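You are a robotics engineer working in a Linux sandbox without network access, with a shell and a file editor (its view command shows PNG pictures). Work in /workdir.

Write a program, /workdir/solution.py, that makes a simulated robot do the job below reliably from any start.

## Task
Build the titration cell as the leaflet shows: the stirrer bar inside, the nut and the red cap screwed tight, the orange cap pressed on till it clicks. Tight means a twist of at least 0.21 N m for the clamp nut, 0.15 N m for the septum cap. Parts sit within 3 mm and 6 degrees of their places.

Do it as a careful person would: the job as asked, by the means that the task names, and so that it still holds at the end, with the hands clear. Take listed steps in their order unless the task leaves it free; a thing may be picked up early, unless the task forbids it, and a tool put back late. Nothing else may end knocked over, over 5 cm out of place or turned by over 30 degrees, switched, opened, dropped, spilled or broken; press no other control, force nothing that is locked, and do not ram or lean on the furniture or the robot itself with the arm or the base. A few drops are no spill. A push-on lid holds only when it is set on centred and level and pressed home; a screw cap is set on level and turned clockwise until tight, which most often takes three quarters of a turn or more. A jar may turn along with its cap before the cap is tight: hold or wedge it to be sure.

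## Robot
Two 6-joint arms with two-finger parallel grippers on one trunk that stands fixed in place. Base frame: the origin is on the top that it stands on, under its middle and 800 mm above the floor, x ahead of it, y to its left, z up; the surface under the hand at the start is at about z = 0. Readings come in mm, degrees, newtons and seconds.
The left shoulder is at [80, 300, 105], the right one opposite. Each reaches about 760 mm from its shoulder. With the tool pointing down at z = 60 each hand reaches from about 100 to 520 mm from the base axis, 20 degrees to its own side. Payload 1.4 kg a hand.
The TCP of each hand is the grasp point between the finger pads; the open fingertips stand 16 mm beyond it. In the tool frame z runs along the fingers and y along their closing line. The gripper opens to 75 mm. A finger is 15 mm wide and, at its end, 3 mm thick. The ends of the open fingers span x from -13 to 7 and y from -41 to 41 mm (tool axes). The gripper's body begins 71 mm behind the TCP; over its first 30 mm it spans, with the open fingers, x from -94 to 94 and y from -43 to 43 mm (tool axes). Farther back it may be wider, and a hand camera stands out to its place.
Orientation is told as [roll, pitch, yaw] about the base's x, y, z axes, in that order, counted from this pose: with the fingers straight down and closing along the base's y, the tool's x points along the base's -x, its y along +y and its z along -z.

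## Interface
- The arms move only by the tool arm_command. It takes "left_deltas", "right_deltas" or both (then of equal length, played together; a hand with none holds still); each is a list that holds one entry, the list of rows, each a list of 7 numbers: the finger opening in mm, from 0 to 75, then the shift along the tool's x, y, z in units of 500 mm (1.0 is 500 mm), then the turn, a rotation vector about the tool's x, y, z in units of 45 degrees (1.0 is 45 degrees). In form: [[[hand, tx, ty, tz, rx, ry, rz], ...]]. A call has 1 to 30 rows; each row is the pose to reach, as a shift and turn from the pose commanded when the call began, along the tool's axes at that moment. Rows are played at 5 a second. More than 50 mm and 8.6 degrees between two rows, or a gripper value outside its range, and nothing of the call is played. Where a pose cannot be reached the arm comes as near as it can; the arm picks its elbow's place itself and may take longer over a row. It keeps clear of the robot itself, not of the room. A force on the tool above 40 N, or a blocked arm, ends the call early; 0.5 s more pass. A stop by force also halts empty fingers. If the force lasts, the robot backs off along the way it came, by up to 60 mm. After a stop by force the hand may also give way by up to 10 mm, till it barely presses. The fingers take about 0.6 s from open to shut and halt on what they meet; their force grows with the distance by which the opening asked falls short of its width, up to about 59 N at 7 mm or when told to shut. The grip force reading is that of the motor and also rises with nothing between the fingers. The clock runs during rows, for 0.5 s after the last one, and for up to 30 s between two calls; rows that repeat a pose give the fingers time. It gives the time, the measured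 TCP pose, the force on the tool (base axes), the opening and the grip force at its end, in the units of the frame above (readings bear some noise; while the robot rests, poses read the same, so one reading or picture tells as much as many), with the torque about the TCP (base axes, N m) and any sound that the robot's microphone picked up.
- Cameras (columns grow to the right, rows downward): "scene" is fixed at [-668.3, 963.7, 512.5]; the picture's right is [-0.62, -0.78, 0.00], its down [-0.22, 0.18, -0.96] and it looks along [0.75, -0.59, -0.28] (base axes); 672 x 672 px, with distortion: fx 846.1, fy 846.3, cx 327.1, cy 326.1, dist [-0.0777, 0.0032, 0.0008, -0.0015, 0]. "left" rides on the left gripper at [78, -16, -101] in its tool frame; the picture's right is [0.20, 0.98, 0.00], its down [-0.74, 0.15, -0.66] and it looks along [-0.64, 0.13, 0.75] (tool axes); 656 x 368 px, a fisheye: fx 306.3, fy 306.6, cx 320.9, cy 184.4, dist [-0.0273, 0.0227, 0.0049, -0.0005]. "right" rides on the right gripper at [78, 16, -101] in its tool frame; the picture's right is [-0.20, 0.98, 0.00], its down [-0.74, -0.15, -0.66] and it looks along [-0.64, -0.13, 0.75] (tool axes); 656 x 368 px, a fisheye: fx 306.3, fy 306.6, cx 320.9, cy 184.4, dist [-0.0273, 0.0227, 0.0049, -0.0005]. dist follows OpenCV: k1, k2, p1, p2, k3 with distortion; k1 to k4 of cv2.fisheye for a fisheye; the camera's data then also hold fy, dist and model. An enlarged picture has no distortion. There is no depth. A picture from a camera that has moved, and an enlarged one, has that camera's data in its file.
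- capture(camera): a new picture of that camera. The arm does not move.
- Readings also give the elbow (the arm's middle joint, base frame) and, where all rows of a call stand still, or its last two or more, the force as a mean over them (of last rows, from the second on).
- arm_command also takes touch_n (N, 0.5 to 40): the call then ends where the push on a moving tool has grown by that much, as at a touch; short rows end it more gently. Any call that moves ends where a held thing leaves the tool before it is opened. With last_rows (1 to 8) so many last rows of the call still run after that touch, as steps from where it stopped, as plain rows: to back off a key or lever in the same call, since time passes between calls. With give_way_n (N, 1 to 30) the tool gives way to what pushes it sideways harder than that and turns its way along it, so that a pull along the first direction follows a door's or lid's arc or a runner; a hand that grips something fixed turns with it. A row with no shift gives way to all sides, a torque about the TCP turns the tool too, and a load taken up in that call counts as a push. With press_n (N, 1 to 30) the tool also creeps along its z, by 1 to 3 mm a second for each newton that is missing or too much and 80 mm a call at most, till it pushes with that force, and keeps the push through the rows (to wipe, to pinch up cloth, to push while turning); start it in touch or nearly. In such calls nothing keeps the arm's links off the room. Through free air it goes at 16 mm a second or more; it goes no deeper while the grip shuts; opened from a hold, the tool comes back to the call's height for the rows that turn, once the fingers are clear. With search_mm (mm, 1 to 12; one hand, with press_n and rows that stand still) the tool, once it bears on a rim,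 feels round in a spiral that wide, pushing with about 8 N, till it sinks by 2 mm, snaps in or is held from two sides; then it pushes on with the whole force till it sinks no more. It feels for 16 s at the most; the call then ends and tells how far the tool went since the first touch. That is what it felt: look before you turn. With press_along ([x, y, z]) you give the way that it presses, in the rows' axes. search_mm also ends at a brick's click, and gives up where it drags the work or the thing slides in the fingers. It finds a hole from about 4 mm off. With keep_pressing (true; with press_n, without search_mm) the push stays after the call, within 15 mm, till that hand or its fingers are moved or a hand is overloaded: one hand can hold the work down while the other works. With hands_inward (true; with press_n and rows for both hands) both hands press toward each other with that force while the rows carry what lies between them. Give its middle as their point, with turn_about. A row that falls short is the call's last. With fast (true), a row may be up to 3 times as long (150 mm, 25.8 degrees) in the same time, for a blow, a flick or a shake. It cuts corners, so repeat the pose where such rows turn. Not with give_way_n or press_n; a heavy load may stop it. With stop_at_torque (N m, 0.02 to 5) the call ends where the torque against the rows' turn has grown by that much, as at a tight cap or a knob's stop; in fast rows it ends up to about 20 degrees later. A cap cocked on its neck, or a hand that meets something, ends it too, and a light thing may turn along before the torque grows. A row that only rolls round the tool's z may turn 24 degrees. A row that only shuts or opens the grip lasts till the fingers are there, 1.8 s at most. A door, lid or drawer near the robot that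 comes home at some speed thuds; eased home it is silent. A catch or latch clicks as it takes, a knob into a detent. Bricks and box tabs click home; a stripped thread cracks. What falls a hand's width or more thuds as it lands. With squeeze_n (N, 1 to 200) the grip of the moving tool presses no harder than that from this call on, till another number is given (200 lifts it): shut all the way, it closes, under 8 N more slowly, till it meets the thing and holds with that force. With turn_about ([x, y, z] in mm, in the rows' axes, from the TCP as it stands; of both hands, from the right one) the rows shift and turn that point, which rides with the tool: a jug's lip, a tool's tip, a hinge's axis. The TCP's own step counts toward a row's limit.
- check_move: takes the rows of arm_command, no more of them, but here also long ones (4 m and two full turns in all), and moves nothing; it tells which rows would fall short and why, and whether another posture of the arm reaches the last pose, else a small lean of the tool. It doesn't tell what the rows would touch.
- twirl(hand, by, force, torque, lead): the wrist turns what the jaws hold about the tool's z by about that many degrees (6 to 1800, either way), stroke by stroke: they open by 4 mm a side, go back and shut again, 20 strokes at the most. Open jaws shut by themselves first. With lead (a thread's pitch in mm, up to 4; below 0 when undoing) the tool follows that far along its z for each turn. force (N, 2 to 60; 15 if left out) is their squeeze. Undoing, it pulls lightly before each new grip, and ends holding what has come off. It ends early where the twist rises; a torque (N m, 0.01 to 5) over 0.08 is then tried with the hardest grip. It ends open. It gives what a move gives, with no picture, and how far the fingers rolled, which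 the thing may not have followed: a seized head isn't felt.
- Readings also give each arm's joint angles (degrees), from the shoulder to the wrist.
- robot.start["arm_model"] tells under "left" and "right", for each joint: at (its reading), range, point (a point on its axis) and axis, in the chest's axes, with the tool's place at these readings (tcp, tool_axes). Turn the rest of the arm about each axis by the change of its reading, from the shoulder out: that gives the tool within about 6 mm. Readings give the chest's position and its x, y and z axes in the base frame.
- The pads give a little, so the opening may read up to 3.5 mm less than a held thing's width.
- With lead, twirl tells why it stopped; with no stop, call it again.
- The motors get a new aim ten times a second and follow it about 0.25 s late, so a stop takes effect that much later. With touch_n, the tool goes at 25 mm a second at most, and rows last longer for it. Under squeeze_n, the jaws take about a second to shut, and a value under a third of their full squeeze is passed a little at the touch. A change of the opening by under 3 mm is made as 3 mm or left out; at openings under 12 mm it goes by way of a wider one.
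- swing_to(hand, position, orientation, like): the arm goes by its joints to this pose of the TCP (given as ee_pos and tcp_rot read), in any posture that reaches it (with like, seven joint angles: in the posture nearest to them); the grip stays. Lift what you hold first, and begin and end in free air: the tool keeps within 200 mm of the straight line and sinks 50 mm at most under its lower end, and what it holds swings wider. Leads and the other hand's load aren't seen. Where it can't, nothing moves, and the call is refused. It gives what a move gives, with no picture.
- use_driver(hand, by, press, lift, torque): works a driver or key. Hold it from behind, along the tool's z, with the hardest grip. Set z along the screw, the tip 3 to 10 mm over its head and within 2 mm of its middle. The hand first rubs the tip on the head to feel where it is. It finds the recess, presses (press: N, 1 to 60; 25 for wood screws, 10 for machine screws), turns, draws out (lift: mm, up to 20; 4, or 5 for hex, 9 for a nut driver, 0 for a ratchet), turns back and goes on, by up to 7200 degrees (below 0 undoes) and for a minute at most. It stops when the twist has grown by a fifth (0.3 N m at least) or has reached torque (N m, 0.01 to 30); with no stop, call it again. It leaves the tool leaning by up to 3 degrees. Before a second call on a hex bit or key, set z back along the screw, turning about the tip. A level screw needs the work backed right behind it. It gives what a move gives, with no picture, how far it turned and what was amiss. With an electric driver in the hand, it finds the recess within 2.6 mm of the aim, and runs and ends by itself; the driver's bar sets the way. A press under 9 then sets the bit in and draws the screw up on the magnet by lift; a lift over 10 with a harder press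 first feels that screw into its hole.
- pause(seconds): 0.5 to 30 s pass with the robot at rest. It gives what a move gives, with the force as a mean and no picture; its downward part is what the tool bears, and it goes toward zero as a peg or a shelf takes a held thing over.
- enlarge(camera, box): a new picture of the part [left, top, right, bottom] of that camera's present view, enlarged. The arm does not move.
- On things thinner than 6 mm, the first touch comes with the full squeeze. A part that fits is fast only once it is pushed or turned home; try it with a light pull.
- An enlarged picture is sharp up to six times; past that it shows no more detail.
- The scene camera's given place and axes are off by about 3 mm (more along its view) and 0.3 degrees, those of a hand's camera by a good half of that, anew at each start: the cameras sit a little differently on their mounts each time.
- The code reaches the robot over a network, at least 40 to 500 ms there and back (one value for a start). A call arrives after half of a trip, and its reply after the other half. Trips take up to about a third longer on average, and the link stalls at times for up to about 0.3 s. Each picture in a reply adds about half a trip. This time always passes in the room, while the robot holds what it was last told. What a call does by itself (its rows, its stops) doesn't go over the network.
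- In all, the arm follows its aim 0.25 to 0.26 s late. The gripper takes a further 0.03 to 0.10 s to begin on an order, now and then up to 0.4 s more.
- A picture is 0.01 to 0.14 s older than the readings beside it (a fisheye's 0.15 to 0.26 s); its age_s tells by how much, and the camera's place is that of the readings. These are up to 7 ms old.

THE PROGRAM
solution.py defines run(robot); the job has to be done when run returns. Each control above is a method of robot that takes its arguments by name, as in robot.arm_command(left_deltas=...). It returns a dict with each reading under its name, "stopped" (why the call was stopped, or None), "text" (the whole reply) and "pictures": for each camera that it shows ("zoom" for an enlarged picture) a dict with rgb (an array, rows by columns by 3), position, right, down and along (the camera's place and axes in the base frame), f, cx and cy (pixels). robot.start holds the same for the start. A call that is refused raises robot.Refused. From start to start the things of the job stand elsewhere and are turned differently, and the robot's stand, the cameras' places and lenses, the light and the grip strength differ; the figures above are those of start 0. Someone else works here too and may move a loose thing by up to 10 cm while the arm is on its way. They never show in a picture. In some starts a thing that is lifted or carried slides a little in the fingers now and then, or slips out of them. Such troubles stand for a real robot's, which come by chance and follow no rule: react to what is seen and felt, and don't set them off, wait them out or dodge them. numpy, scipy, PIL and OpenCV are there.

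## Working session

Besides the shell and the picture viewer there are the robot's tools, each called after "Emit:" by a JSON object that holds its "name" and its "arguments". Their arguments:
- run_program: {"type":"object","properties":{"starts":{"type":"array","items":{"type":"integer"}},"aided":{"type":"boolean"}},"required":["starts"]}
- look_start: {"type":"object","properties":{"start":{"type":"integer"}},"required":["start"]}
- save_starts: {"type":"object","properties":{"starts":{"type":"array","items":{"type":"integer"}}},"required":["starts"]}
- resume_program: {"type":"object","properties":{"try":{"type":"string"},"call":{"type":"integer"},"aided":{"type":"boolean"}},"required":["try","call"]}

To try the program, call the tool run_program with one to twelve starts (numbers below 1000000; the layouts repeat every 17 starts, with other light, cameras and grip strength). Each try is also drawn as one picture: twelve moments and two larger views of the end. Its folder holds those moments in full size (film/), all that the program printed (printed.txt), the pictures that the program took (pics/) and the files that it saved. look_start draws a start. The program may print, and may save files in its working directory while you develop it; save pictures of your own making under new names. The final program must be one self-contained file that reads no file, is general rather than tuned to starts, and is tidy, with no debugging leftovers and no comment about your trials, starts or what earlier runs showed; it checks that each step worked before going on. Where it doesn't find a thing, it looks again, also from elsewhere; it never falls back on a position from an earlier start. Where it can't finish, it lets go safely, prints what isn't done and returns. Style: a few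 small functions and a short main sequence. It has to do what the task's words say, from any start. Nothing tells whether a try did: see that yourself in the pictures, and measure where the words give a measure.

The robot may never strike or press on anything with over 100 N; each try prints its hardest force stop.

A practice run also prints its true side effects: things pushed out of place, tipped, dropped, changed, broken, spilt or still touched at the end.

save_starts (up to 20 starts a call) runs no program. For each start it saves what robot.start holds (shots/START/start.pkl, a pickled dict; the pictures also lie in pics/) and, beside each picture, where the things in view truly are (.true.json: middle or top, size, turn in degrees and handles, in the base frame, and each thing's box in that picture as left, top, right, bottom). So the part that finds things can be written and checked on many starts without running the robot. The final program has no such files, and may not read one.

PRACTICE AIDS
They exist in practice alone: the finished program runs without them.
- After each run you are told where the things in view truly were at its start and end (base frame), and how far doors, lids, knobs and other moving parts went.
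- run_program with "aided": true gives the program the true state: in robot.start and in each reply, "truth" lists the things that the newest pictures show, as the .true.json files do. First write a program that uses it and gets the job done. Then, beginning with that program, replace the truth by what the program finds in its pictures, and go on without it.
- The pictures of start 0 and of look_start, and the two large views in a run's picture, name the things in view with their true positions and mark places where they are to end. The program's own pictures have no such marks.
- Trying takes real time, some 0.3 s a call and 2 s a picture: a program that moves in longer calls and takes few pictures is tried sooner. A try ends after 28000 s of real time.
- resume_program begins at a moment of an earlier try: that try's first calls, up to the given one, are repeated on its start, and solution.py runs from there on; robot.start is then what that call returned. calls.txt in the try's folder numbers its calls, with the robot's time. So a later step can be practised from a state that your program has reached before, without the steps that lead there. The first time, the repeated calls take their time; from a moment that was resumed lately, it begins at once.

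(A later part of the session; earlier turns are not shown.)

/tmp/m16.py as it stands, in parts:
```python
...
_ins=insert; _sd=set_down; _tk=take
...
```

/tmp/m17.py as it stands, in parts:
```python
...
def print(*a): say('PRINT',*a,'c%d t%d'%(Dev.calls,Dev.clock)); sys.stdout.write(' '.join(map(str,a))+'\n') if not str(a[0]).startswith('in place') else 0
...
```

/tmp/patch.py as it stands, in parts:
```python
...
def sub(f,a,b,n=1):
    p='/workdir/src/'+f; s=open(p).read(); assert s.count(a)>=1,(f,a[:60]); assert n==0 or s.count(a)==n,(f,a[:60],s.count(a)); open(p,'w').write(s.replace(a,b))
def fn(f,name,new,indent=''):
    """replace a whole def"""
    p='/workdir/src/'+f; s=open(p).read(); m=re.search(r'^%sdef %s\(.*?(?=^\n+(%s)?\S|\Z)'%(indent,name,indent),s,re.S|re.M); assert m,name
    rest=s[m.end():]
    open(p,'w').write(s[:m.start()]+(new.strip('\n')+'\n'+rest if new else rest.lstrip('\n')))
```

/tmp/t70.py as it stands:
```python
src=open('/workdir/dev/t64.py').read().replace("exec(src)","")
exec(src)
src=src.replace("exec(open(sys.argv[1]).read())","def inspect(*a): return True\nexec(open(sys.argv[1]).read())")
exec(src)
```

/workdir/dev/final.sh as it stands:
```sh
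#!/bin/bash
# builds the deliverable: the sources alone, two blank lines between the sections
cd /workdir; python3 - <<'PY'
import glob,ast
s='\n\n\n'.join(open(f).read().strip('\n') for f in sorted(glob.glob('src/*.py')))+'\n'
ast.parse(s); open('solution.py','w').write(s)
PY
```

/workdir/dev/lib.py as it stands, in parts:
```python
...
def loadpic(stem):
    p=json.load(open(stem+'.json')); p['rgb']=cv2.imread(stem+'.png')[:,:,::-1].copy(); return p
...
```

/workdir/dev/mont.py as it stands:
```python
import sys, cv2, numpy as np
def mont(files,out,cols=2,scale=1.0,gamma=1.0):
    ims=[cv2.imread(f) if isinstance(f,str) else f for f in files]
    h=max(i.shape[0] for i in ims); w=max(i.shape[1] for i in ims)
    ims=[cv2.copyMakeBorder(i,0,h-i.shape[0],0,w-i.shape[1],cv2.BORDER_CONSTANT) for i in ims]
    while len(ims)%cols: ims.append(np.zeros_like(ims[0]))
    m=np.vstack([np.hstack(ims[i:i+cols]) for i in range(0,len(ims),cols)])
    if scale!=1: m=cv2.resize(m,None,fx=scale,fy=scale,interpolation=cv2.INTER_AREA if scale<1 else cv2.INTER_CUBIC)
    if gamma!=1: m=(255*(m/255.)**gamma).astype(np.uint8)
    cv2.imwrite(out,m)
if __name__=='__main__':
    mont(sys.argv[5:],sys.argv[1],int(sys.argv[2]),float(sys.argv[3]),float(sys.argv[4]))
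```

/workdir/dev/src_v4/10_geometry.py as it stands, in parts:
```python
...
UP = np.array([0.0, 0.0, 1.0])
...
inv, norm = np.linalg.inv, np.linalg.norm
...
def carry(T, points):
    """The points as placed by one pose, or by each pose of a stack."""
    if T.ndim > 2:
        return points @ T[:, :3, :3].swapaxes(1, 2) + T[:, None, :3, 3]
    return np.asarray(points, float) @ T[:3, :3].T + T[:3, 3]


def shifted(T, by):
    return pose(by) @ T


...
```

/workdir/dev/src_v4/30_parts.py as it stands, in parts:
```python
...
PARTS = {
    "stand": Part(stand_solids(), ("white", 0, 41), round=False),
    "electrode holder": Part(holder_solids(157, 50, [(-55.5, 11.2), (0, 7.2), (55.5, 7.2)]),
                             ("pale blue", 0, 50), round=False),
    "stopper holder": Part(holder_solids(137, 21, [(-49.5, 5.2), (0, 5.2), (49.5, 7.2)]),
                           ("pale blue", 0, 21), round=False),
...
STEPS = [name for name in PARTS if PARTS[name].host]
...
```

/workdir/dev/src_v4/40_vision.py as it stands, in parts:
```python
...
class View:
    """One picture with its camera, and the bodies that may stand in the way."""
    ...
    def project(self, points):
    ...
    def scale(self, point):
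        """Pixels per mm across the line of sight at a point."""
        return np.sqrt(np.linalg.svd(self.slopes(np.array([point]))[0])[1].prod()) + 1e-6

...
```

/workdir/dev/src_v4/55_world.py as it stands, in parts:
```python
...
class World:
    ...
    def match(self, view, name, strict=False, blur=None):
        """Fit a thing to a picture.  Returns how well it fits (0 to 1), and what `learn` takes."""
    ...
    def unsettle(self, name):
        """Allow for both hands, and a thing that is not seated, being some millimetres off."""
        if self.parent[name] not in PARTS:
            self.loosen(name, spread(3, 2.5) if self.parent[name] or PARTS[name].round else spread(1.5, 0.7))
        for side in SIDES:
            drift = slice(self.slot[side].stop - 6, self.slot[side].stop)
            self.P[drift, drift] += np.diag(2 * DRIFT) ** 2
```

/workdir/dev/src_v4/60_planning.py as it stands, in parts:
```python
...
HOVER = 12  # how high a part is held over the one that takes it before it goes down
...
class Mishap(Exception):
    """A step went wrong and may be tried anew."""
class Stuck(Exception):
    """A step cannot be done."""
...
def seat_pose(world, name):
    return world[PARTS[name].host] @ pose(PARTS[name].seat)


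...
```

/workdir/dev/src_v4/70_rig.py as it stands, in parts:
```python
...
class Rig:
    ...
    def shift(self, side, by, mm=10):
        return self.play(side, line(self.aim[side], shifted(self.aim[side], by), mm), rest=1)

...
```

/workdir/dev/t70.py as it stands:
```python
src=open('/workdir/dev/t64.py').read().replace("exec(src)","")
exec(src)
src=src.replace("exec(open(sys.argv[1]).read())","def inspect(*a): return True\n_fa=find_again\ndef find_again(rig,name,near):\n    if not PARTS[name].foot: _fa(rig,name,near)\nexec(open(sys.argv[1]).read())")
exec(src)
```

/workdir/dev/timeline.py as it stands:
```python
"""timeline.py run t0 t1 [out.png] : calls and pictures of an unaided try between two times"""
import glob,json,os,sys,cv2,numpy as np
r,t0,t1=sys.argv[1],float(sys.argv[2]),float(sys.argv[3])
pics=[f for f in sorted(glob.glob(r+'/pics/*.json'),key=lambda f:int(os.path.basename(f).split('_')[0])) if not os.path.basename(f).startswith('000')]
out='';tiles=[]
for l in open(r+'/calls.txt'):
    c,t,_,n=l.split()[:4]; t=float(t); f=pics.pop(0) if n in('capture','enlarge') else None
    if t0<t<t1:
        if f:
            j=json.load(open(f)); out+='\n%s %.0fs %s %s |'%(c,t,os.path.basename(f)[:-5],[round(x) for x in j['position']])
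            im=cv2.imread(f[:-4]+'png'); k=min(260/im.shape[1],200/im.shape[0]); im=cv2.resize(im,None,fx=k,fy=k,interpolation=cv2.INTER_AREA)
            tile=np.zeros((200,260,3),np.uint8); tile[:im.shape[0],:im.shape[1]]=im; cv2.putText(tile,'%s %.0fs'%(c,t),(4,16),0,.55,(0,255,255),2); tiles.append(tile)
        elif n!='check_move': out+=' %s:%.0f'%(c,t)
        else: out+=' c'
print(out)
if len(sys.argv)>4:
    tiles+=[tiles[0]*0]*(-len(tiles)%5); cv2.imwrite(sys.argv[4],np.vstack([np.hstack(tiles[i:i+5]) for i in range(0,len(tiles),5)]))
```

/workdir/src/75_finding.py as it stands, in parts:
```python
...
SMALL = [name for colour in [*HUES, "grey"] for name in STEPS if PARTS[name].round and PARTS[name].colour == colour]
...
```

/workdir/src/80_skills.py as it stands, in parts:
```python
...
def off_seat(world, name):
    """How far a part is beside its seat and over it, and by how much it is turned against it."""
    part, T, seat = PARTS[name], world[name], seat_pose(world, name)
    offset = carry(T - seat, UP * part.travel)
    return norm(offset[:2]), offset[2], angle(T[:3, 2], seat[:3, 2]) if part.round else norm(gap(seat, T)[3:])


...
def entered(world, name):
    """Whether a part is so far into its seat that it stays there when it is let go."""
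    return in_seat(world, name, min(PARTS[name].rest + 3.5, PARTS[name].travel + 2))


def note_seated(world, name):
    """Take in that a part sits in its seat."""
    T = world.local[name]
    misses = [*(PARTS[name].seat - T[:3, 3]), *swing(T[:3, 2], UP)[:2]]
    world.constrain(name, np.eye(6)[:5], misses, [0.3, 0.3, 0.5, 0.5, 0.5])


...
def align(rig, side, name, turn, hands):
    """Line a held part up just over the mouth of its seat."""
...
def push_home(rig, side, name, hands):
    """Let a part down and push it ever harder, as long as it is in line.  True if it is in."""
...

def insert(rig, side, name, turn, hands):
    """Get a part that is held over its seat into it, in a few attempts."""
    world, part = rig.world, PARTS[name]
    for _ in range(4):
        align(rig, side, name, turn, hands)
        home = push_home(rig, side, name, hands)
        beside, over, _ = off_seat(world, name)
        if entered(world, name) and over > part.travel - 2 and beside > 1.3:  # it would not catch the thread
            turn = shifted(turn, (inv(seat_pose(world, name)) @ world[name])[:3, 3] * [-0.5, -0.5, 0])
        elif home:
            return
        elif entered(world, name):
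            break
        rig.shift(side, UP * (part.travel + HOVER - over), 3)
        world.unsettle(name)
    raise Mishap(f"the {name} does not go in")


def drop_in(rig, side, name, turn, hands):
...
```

```bash
cd /workdir; cat > /tmp/p.py <<'EOF'
exec(open('/workdir/dev/patch.py').read())
sub('80_skills.py','''def note_seated(world, name):''','''def perched(world, name):
    """Whether a part has barely entered its seat, and is too far out of line to catch a thread there."""
    beside, over, turned_by = off_seat(world, name)
    return entered(world, name) and over > PARTS[name].travel - 2 and beside + turned_by / 2 > 1.5


def note_seated(world, name):''')
fn('80_skills.py','insert','''
def insert(rig, side, name, turn, hands):
    """Get a part that is held over its seat into it, in a few attempts."""
    world, part = rig.world, PARTS[name]
    for _ in range(4):
        align(rig, side, name, turn, hands)
        home = push_home(rig, side, name, hands)
        if perched(world, name):
            miss = carry(inv(seat_pose(world, name)) @ world[name], UP * part.travel)
            turn = shifted(turn, -miss * [0.5, 0.5, 0])
        elif home:
            return
        elif entered(world, name):
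            break
        rig.shift(side, UP * (part.travel + HOVER - off_seat(world, name)[1]), 3)
        world.unsettle(name)
    raise Mishap(f"the {name} does not go in")
''')
EOF
python3 /tmp/p.py; awk 'length>120{print FILENAME": "FNR}' src/*.py
python3 - <<'EOF'
import glob,re,numpy as np
v_=[]
for f in sorted(glob.glob('/workdir/runs/0[23]*/log.txt')):
    name=None
    for l in open(f):
        if l.startswith('== '): name=l[3:].rsplit(' ',1)[0]
        m=re.match(r'\s+push_home True c\d+ off seat \[(.*?)\] tilt (\S+)',l)
        if m and name=='clamp nut': v=np.array(m[1].split(),float); v_.append(np.hypot(*v[:2])+float(m[2])/2)
print(len(v_),np.sort(v_).round(1)[-8:])
EOF
cat > dev/main17.py <<'EOF'
# lid and nut only; the first seating is off-centre, and is taken for perched in any case
STEPS[:]=['lid','clamp nut']; SMALL[:]=['clamp nut']
N={'p':0,'regrips':0}; _ins=insert; _rg=regrip; _pe=perched
def insert(rig,side,name,turn,hands):
    if name!='clamp nut': return _ins(rig,side,name,turn,hands)
    a=rig.world['stand'][1,3]/20+2; d=np.array([np.cos(a),np.sin(a),0]); _ins(rig,side,name,shifted(turn,d*2.2),hands)
def perched(world,name):
    r=_pe(world,name)
    if name=='clamp nut': N['p']+=1; print('perched',r,np.array(off_seat(world,name)))
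    return r or name=='clamp nut' and N['p']==1
def regrip(rig,side,name,hold,sq):
    _rg(rig,side,name,hold,sq); N['regrips']+=1
    if N['regrips']==4: raise Stuck('ENOUGH %s'%np.array(off_seat(rig.world,name)))
EOF
dev/mk.sh dev/main12.py dev/main17.py; cat dev/main12.py dev/main17.py > /tmp/m17.py; OMP_NUM_THREADS=1 timeout 200 python3 dev/t70.py /tmp/m17.py 2 2>&1 | tail -3
```

```text
42 [1.  1.  1.  1.1 1.1 1.2 1.2 2. ]
perched True [2.2 7.4 0. ]
perched False [1.1 7.4 0. ]
tight: clamp nut, 0.50 N m
```

Emit:
{"name": "run_program", "arguments": {"starts": [450,452], "aided": true}}

```text
start 450: the program ran to its end; ended at 873 s after 369 calls; force stops 0; side effects: none; picture: runs/042_start450/film.png
truly, at the start (base frame, mm): titration stand middle [366.0, -28.0, 67.0], turned 168.0 degrees; cell lid middle [197.0, 175.0, 24.0], turned 87.0 degrees; stirrer bar middle [434.0, -293.0, 15.0], turned -32.0 degrees; yellow stopper middle [185.0, -189.0, 16.0], turned 117.0 degrees; blue indicator electrode middle [345.0, -240.0, 65.0], turned -96.0 degrees; green generator electrode middle [141.0, -197.0, 49.0], turned 101.0 degrees; drying tube middle [339.0, -295.0, 69.0], turned -96.0 degrees; clamp nut middle [392.0, 331.0, 9.0], turned -4.0 degrees; septum cap middle [321.0, 367.0, 11.0], turned 38.0 degrees; drying tube cap middle [217.0, -40.0, 8.0], turned -100.0 degrees; electrode holder middle [345.0, -240.0, 25.0], turned -96.0 degrees; leaflet middle [570.0, 264.0, 133.0], turned -92.0 degrees; stopper holder middle [260.0, -290.0, 11.0], turned -90.0 degrees
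truly, at the end (base frame, mm): titration stand middle [366.0, -28.0, 67.0], turned 168.0 degrees; cell lid middle [364.0, -34.0, 129.0], turned 168.0 degrees; stirrer bar middle [434.0, -293.0, 15.0], turned -32.0 degrees; septum middle [182.0, -355.0, 8.0], turned -148.0 degrees; yellow stopper middle [185.0, -189.0, 16.0], turned 117.0 degrees; blue indicator electrode middle [345.0, -240.0, 65.0], turned -96.0 degrees; green generator electrode middle [141.0, -197.0, 49.0], turned 101.0 degrees; drying tube middle [339.0, -295.0, 69.0], turned -96.0 degrees; clamp nut middle [354.0, -83.0, 141.0], turned -57.0 degrees; septum cap middle [321.0, 367.0, 11.0], turned 38.0 degrees; drying tube cap middle [217.0, -40.0, 8.0], turned -100.0 degrees; stopper holder middle [260.0, -290.0, 11.0], turned -90.0 degrees; electrode holder middle [345.0, -240.0, 25.0], turned -96.0 degrees
perched False [0.7 7.6 0.1]
perched False [0.4 7.3 0.2]
ENOUGH [0.5 6.6 0.2]; not done: clamp nut

start 452: the program ran to its end; ended at 752 s after 351 calls; force stops 0; side effects: none; picture: runs/042_start452/film.png
truly, at the start (base frame, mm): titration stand middle [373.0, -35.0, 67.0], turned -29.0 degrees; cell lid middle [241.0, 205.0, 24.0], turned -33.0 degrees; stirrer bar middle [102.0, 103.0, 15.0], turned -40.0 degrees; septum middle [149.0, -310.0, 8.0], turned -60.0 degrees; yellow stopper middle [193.0, -70.0, 16.0], turned 118.0 degrees; blue indicator electrode middle [318.0, -258.0, 65.0], turned -104.0 degrees; green generator electrode middle [142.0, 71.0, 49.0], turned 34.0 degrees; drying tube middle [304.0, -312.0, 69.0], turned -104.0 degrees; clamp nut middle [232.0, 34.0, 9.0], turned 162.0 degrees; septum cap middle [276.0, 374.0,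 11.0], turned 14.0 degrees; drying tube cap middle [234.0, 90.0, 8.0], turned -132.0 degrees; electrode holder middle [318.0, -258.0, 25.0], turned -104.0 degrees; leaflet middle [533.0, 329.0, 133.0], turned -90.0 degrees; stopper holder middle [210.0, -240.0, 11.0], turned -90.0 degrees
truly, at the end (base frame, mm): titration stand middle [373.0, -35.0, 67.0], turned -29.0 degrees; cell lid middle [377.0, -30.0, 129.0], turned -29.0 degrees; stirrer bar middle [102.0, 103.0, 15.0], turned -40.0 degrees; septum middle [149.0, -310.0, 8.0], turned -60.0 degrees; yellow stopper middle [193.0, -70.0, 16.0], turned 118.0 degrees; blue indicator electrode middle [318.0, -258.0, 65.0], turned -104.0 degrees; green generator electrode middle [142.0, 71.0, 49.0], turned 34.0 degrees; drying tube middle [304.0, -312.0, 69.0], turned -104.0 degrees; clamp nut middle [401.0, 13.0, 141.0], turned 143.0 degrees; septum cap middle [276.0, 374.0, 11.0], turned 14.0 degrees; drying tube cap middle [234.0, 90.0, 8.0], turned -132.0 degrees; electrode holder middle [318.0, -258.0, 25.0], turned -104.0 degrees; stopper holder middle [210.0, -240.0, 11.0], turned -90.0 degrees; leaflet middle [533.0, 329.0, 133.0], turned -90.0 degrees
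perched True [3.  8.2 1.5]
perched False [0.3 7.2 0. ]
ENOUGH [0.3 6.2 0.3]; not done: clamp nut
```

```bash
cd /workdir; dev/final.sh; cp solution.py dev/final_v5.py; rm -rf dev/src_v5; cp -r src dev/src_v5; cat > dev/names.py <<'EOF'
import runpy,dis,builtins,types
g=runpy.run_path('solution.py'); code=compile(open('solution.py').read(),'s','exec')
def walk(c):
    for i in dis.get_instructions(c):
        if i.opname=='LOAD_GLOBAL' and i.argval not in g and not hasattr(builtins,i.argval): print('undefined',i.argval,c.co_name)
    for k in c.co_consts:
        if isinstance(k,types.CodeType): walk(k)
walk(code); print('checked')
EOF
python3 dev/names.py; awk 'length>120{print FNR}' solution.py; cat dev/ends.py; cat /tmp/chk.py | head -40
```

```text
checked
"""ends.py : last film frame cropped round the cell, and the program's own last picture, for each try"""
exec(open('/workdir/dev/lib.py').read())
import os
S={430:(316,-57),431:(353,-88),432:(346,79),433:(361,-29),434:(340,-150),435:(373,-35),436:(194,-93),437:(286,29),438:(327,-81),439:(437,98),440:(233,-198),441:(292,29)}
tiles=[]
for s,(x,y) in S.items():
    run=f'runs/037_start{s}'; p=np.array([x,y,130.]); v=View(loadpic(run+'/pics/000_scene')); c=v.project(p); h=135*v.scale(p)
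    im=cv2.imread(sorted(glob.glob(run+'/film/*.png'))[-1]); k=im.shape[0]/v.size[1]; pad=(im.shape[1]-v.size[0]*k)/2
    a=cv2.resize(cv2.getRectSubPix(im,(int(2*h*k),int(2*h*k)),(float(c[0]*k+pad),float(c[1]*k))),(280,280),interpolation=cv2.INTER_CUBIC)
    f=sorted(glob.glob(run+'/pics/*.png'),key=lambda f:int(os.path.basename(f).split('_')[0]))[-1]
    b=cv2.resize(cv2.imread(f),(280,280),interpolation=cv2.INTER_AREA); cv2.putText(a,str(s),(4,18),0,.6,(0,255,255),2); tiles+=[a,b]
mont(tiles,'/tmp/ends.png',6,1,.8)
import numpy as np
# stand(x,y,yaw), lid(x,y,yaw), bar, stopper, blue, green, tube, nut, red, orange : end truth as reported
D={430:[(316,-57,-81),(322,-57,-81),(297,-63),(330,-78),(323,-34),(307,-59),(307,-59),(371,-48),(276,-64),(307,-59)],
431:[(353,-88,-166),(354,-94,-165),(343,-85),(334,-103),(376,-92),(350,-79),(351,-79),(367,-142),(342,-48),(351,-79)],
432:[(346,79,-86),(352,80,-85),(328,85),(358,58),(354,102),(336,78),(336,78),(402,84),(305,76),(336,78)],
433:[(361,-29,165),(360,-35,165),(354,-11),(338,-33),(380,-45),(364,-20),(364,-20),(347,-83),(372,10),(364,-20)],
434:[(340,-150,-90),(346,-150,-90),(330,-148),(350,-172),(351,-128),(331,-150),(331,-150),(396,-150),(299,-150),(331,-150)],
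435:[(373,-35,-29),(376,-30,-29),(358,-49),(398,-37),(359,-16),(369,-44),(369,-45),(400,13),(353,-71),(369,-45)],
436:[(194,-93,-78),(201,-92,-77),(178,-101),(210,-112),(200,-69),(185,-95),(185,-95),(249,-82),(155,-102),(185,-95)],
437:[(286,29,-44),(291,34,-44),(289,17),(309,21),(278,52),(280,22),(280,22),(325,69),(258,0),(280,22)],
438:[(327,-81,-19),(329,-75,-19),(320,-94),(351,-78),(310,-64),(325,-90),(325,-90),(345,-28),(314,-120),(325,-90)],
439:[(437,98,87),(431,98,87),(449,97),(428,120),(426,76),(447,97),(448,97),(381,100),(478,95),(448,97)],
440:[(233,-198,-84),(239,-198,-84),(218,-198),(246,-220),(241,-176),(223,-199),(224,-199),(289,-193),(193,-203),(224,-199)],
441:[(292,29,-83),(297,29,-83),(275,19),(304,8),(298,51),(281,27),(281,26),(347,36),(251,23),(281,26)]}
seats=[(0,16),None,(22,20),(-22,20),(0,0),(0,0),(0,66),(0,-31),(0,0)]
for s,d in D.items():
    a=np.radians(d[0][2]); R=np.array([[np.cos(a),-np.sin(a)],[np.sin(a),np.cos(a)]]); o=np.array(d[0][:2])-R@[0,9.7]
    loc=[R.T@(np.array(p[:2])-o) for p in d[1:]]
    print(s,'worst off its place %.1f mm'%max(np.linalg.norm(l-t) for l,t in zip(loc,seats) if t),'lid turn',d[1][2]-d[0][2],'bar from vessel axis %.0f (inner radius 38.7)'%np.linalg.norm(loc[1]))
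```

```bash
cd /workdir; cat > dev/ends2.py <<'EOF'
"""ends2.py run 'start:x,y ...' : last film frame cropped round the cell, and the program's own last picture"""
exec(open('/workdir/dev/lib.py').read())
import os
tiles=[]
for item in sys.argv[2].split():
    s,xy=item.split(':'); x,y=map(float,xy.split(','))
    run=f'runs/{sys.argv[1]}_start{s}'; p=np.array([x,y,130.]); v=View(loadpic(run+'/pics/000_scene')); c=v.project(p); h=135*v.scale(p)
    im=cv2.imread(sorted(glob.glob(run+'/film/*.png'))[-1]); k=im.shape[0]/v.size[1]; pad=(im.shape[1]-v.size[0]*k)/2
    a=cv2.resize(cv2.getRectSubPix(im,(int(2*h*k),int(2*h*k)),(float(c[0]*k+pad),float(c[1]*k))),(280,280),interpolation=cv2.INTER_CUBIC)
    f=sorted(glob.glob(run+'/pics/*.png'),key=lambda f:int(os.path.basename(f).split('_')[0]))[-1]
    b=cv2.resize(cv2.imread(f),(280,280),interpolation=cv2.INTER_AREA); cv2.putText(a,str(s),(4,18),0,.6,(0,255,255),2); tiles+=[a,b]
mont(tiles,'/tmp/ends.png',6,1,.8)
EOF
python3 dev/ends2.py 040 "453:194,-93 454:286,29 455:327,-81 456:437,97 457:233,-199 458:291,29 459:320,26 460:173,-10 462:413,-133"
```

```text
(no output)
```

View /tmp/ends.png

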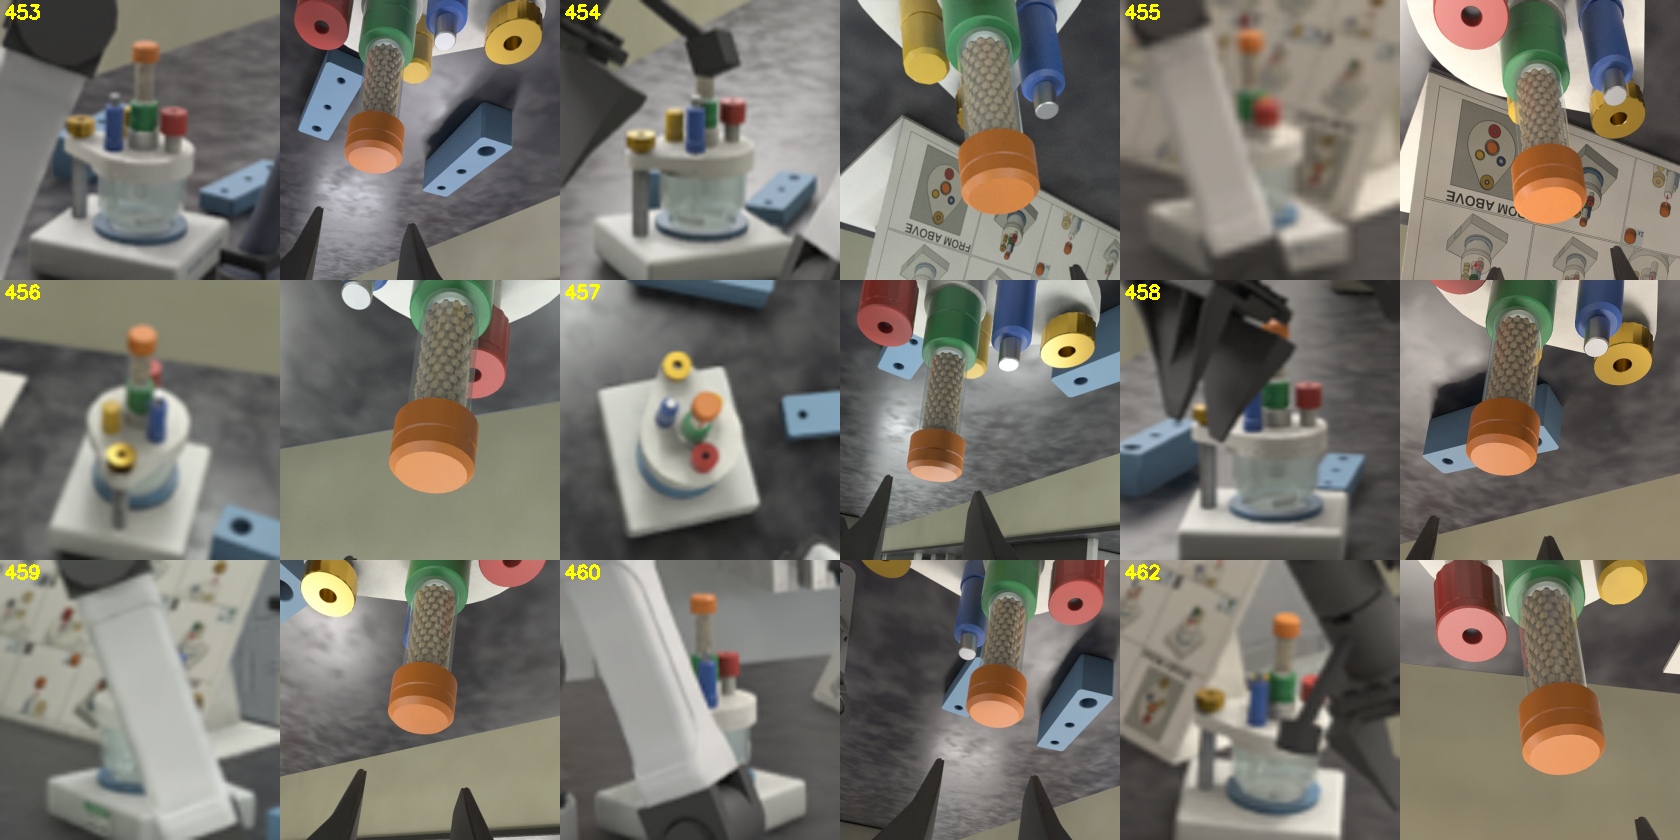

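```bash
cd /workdir; python3 dev/timeline.py runs/040_start460 2310 2460 /tmp/tl.png > /dev/null; cmp solution.py dev/final_v5.py && echo same
```

```text
same
```

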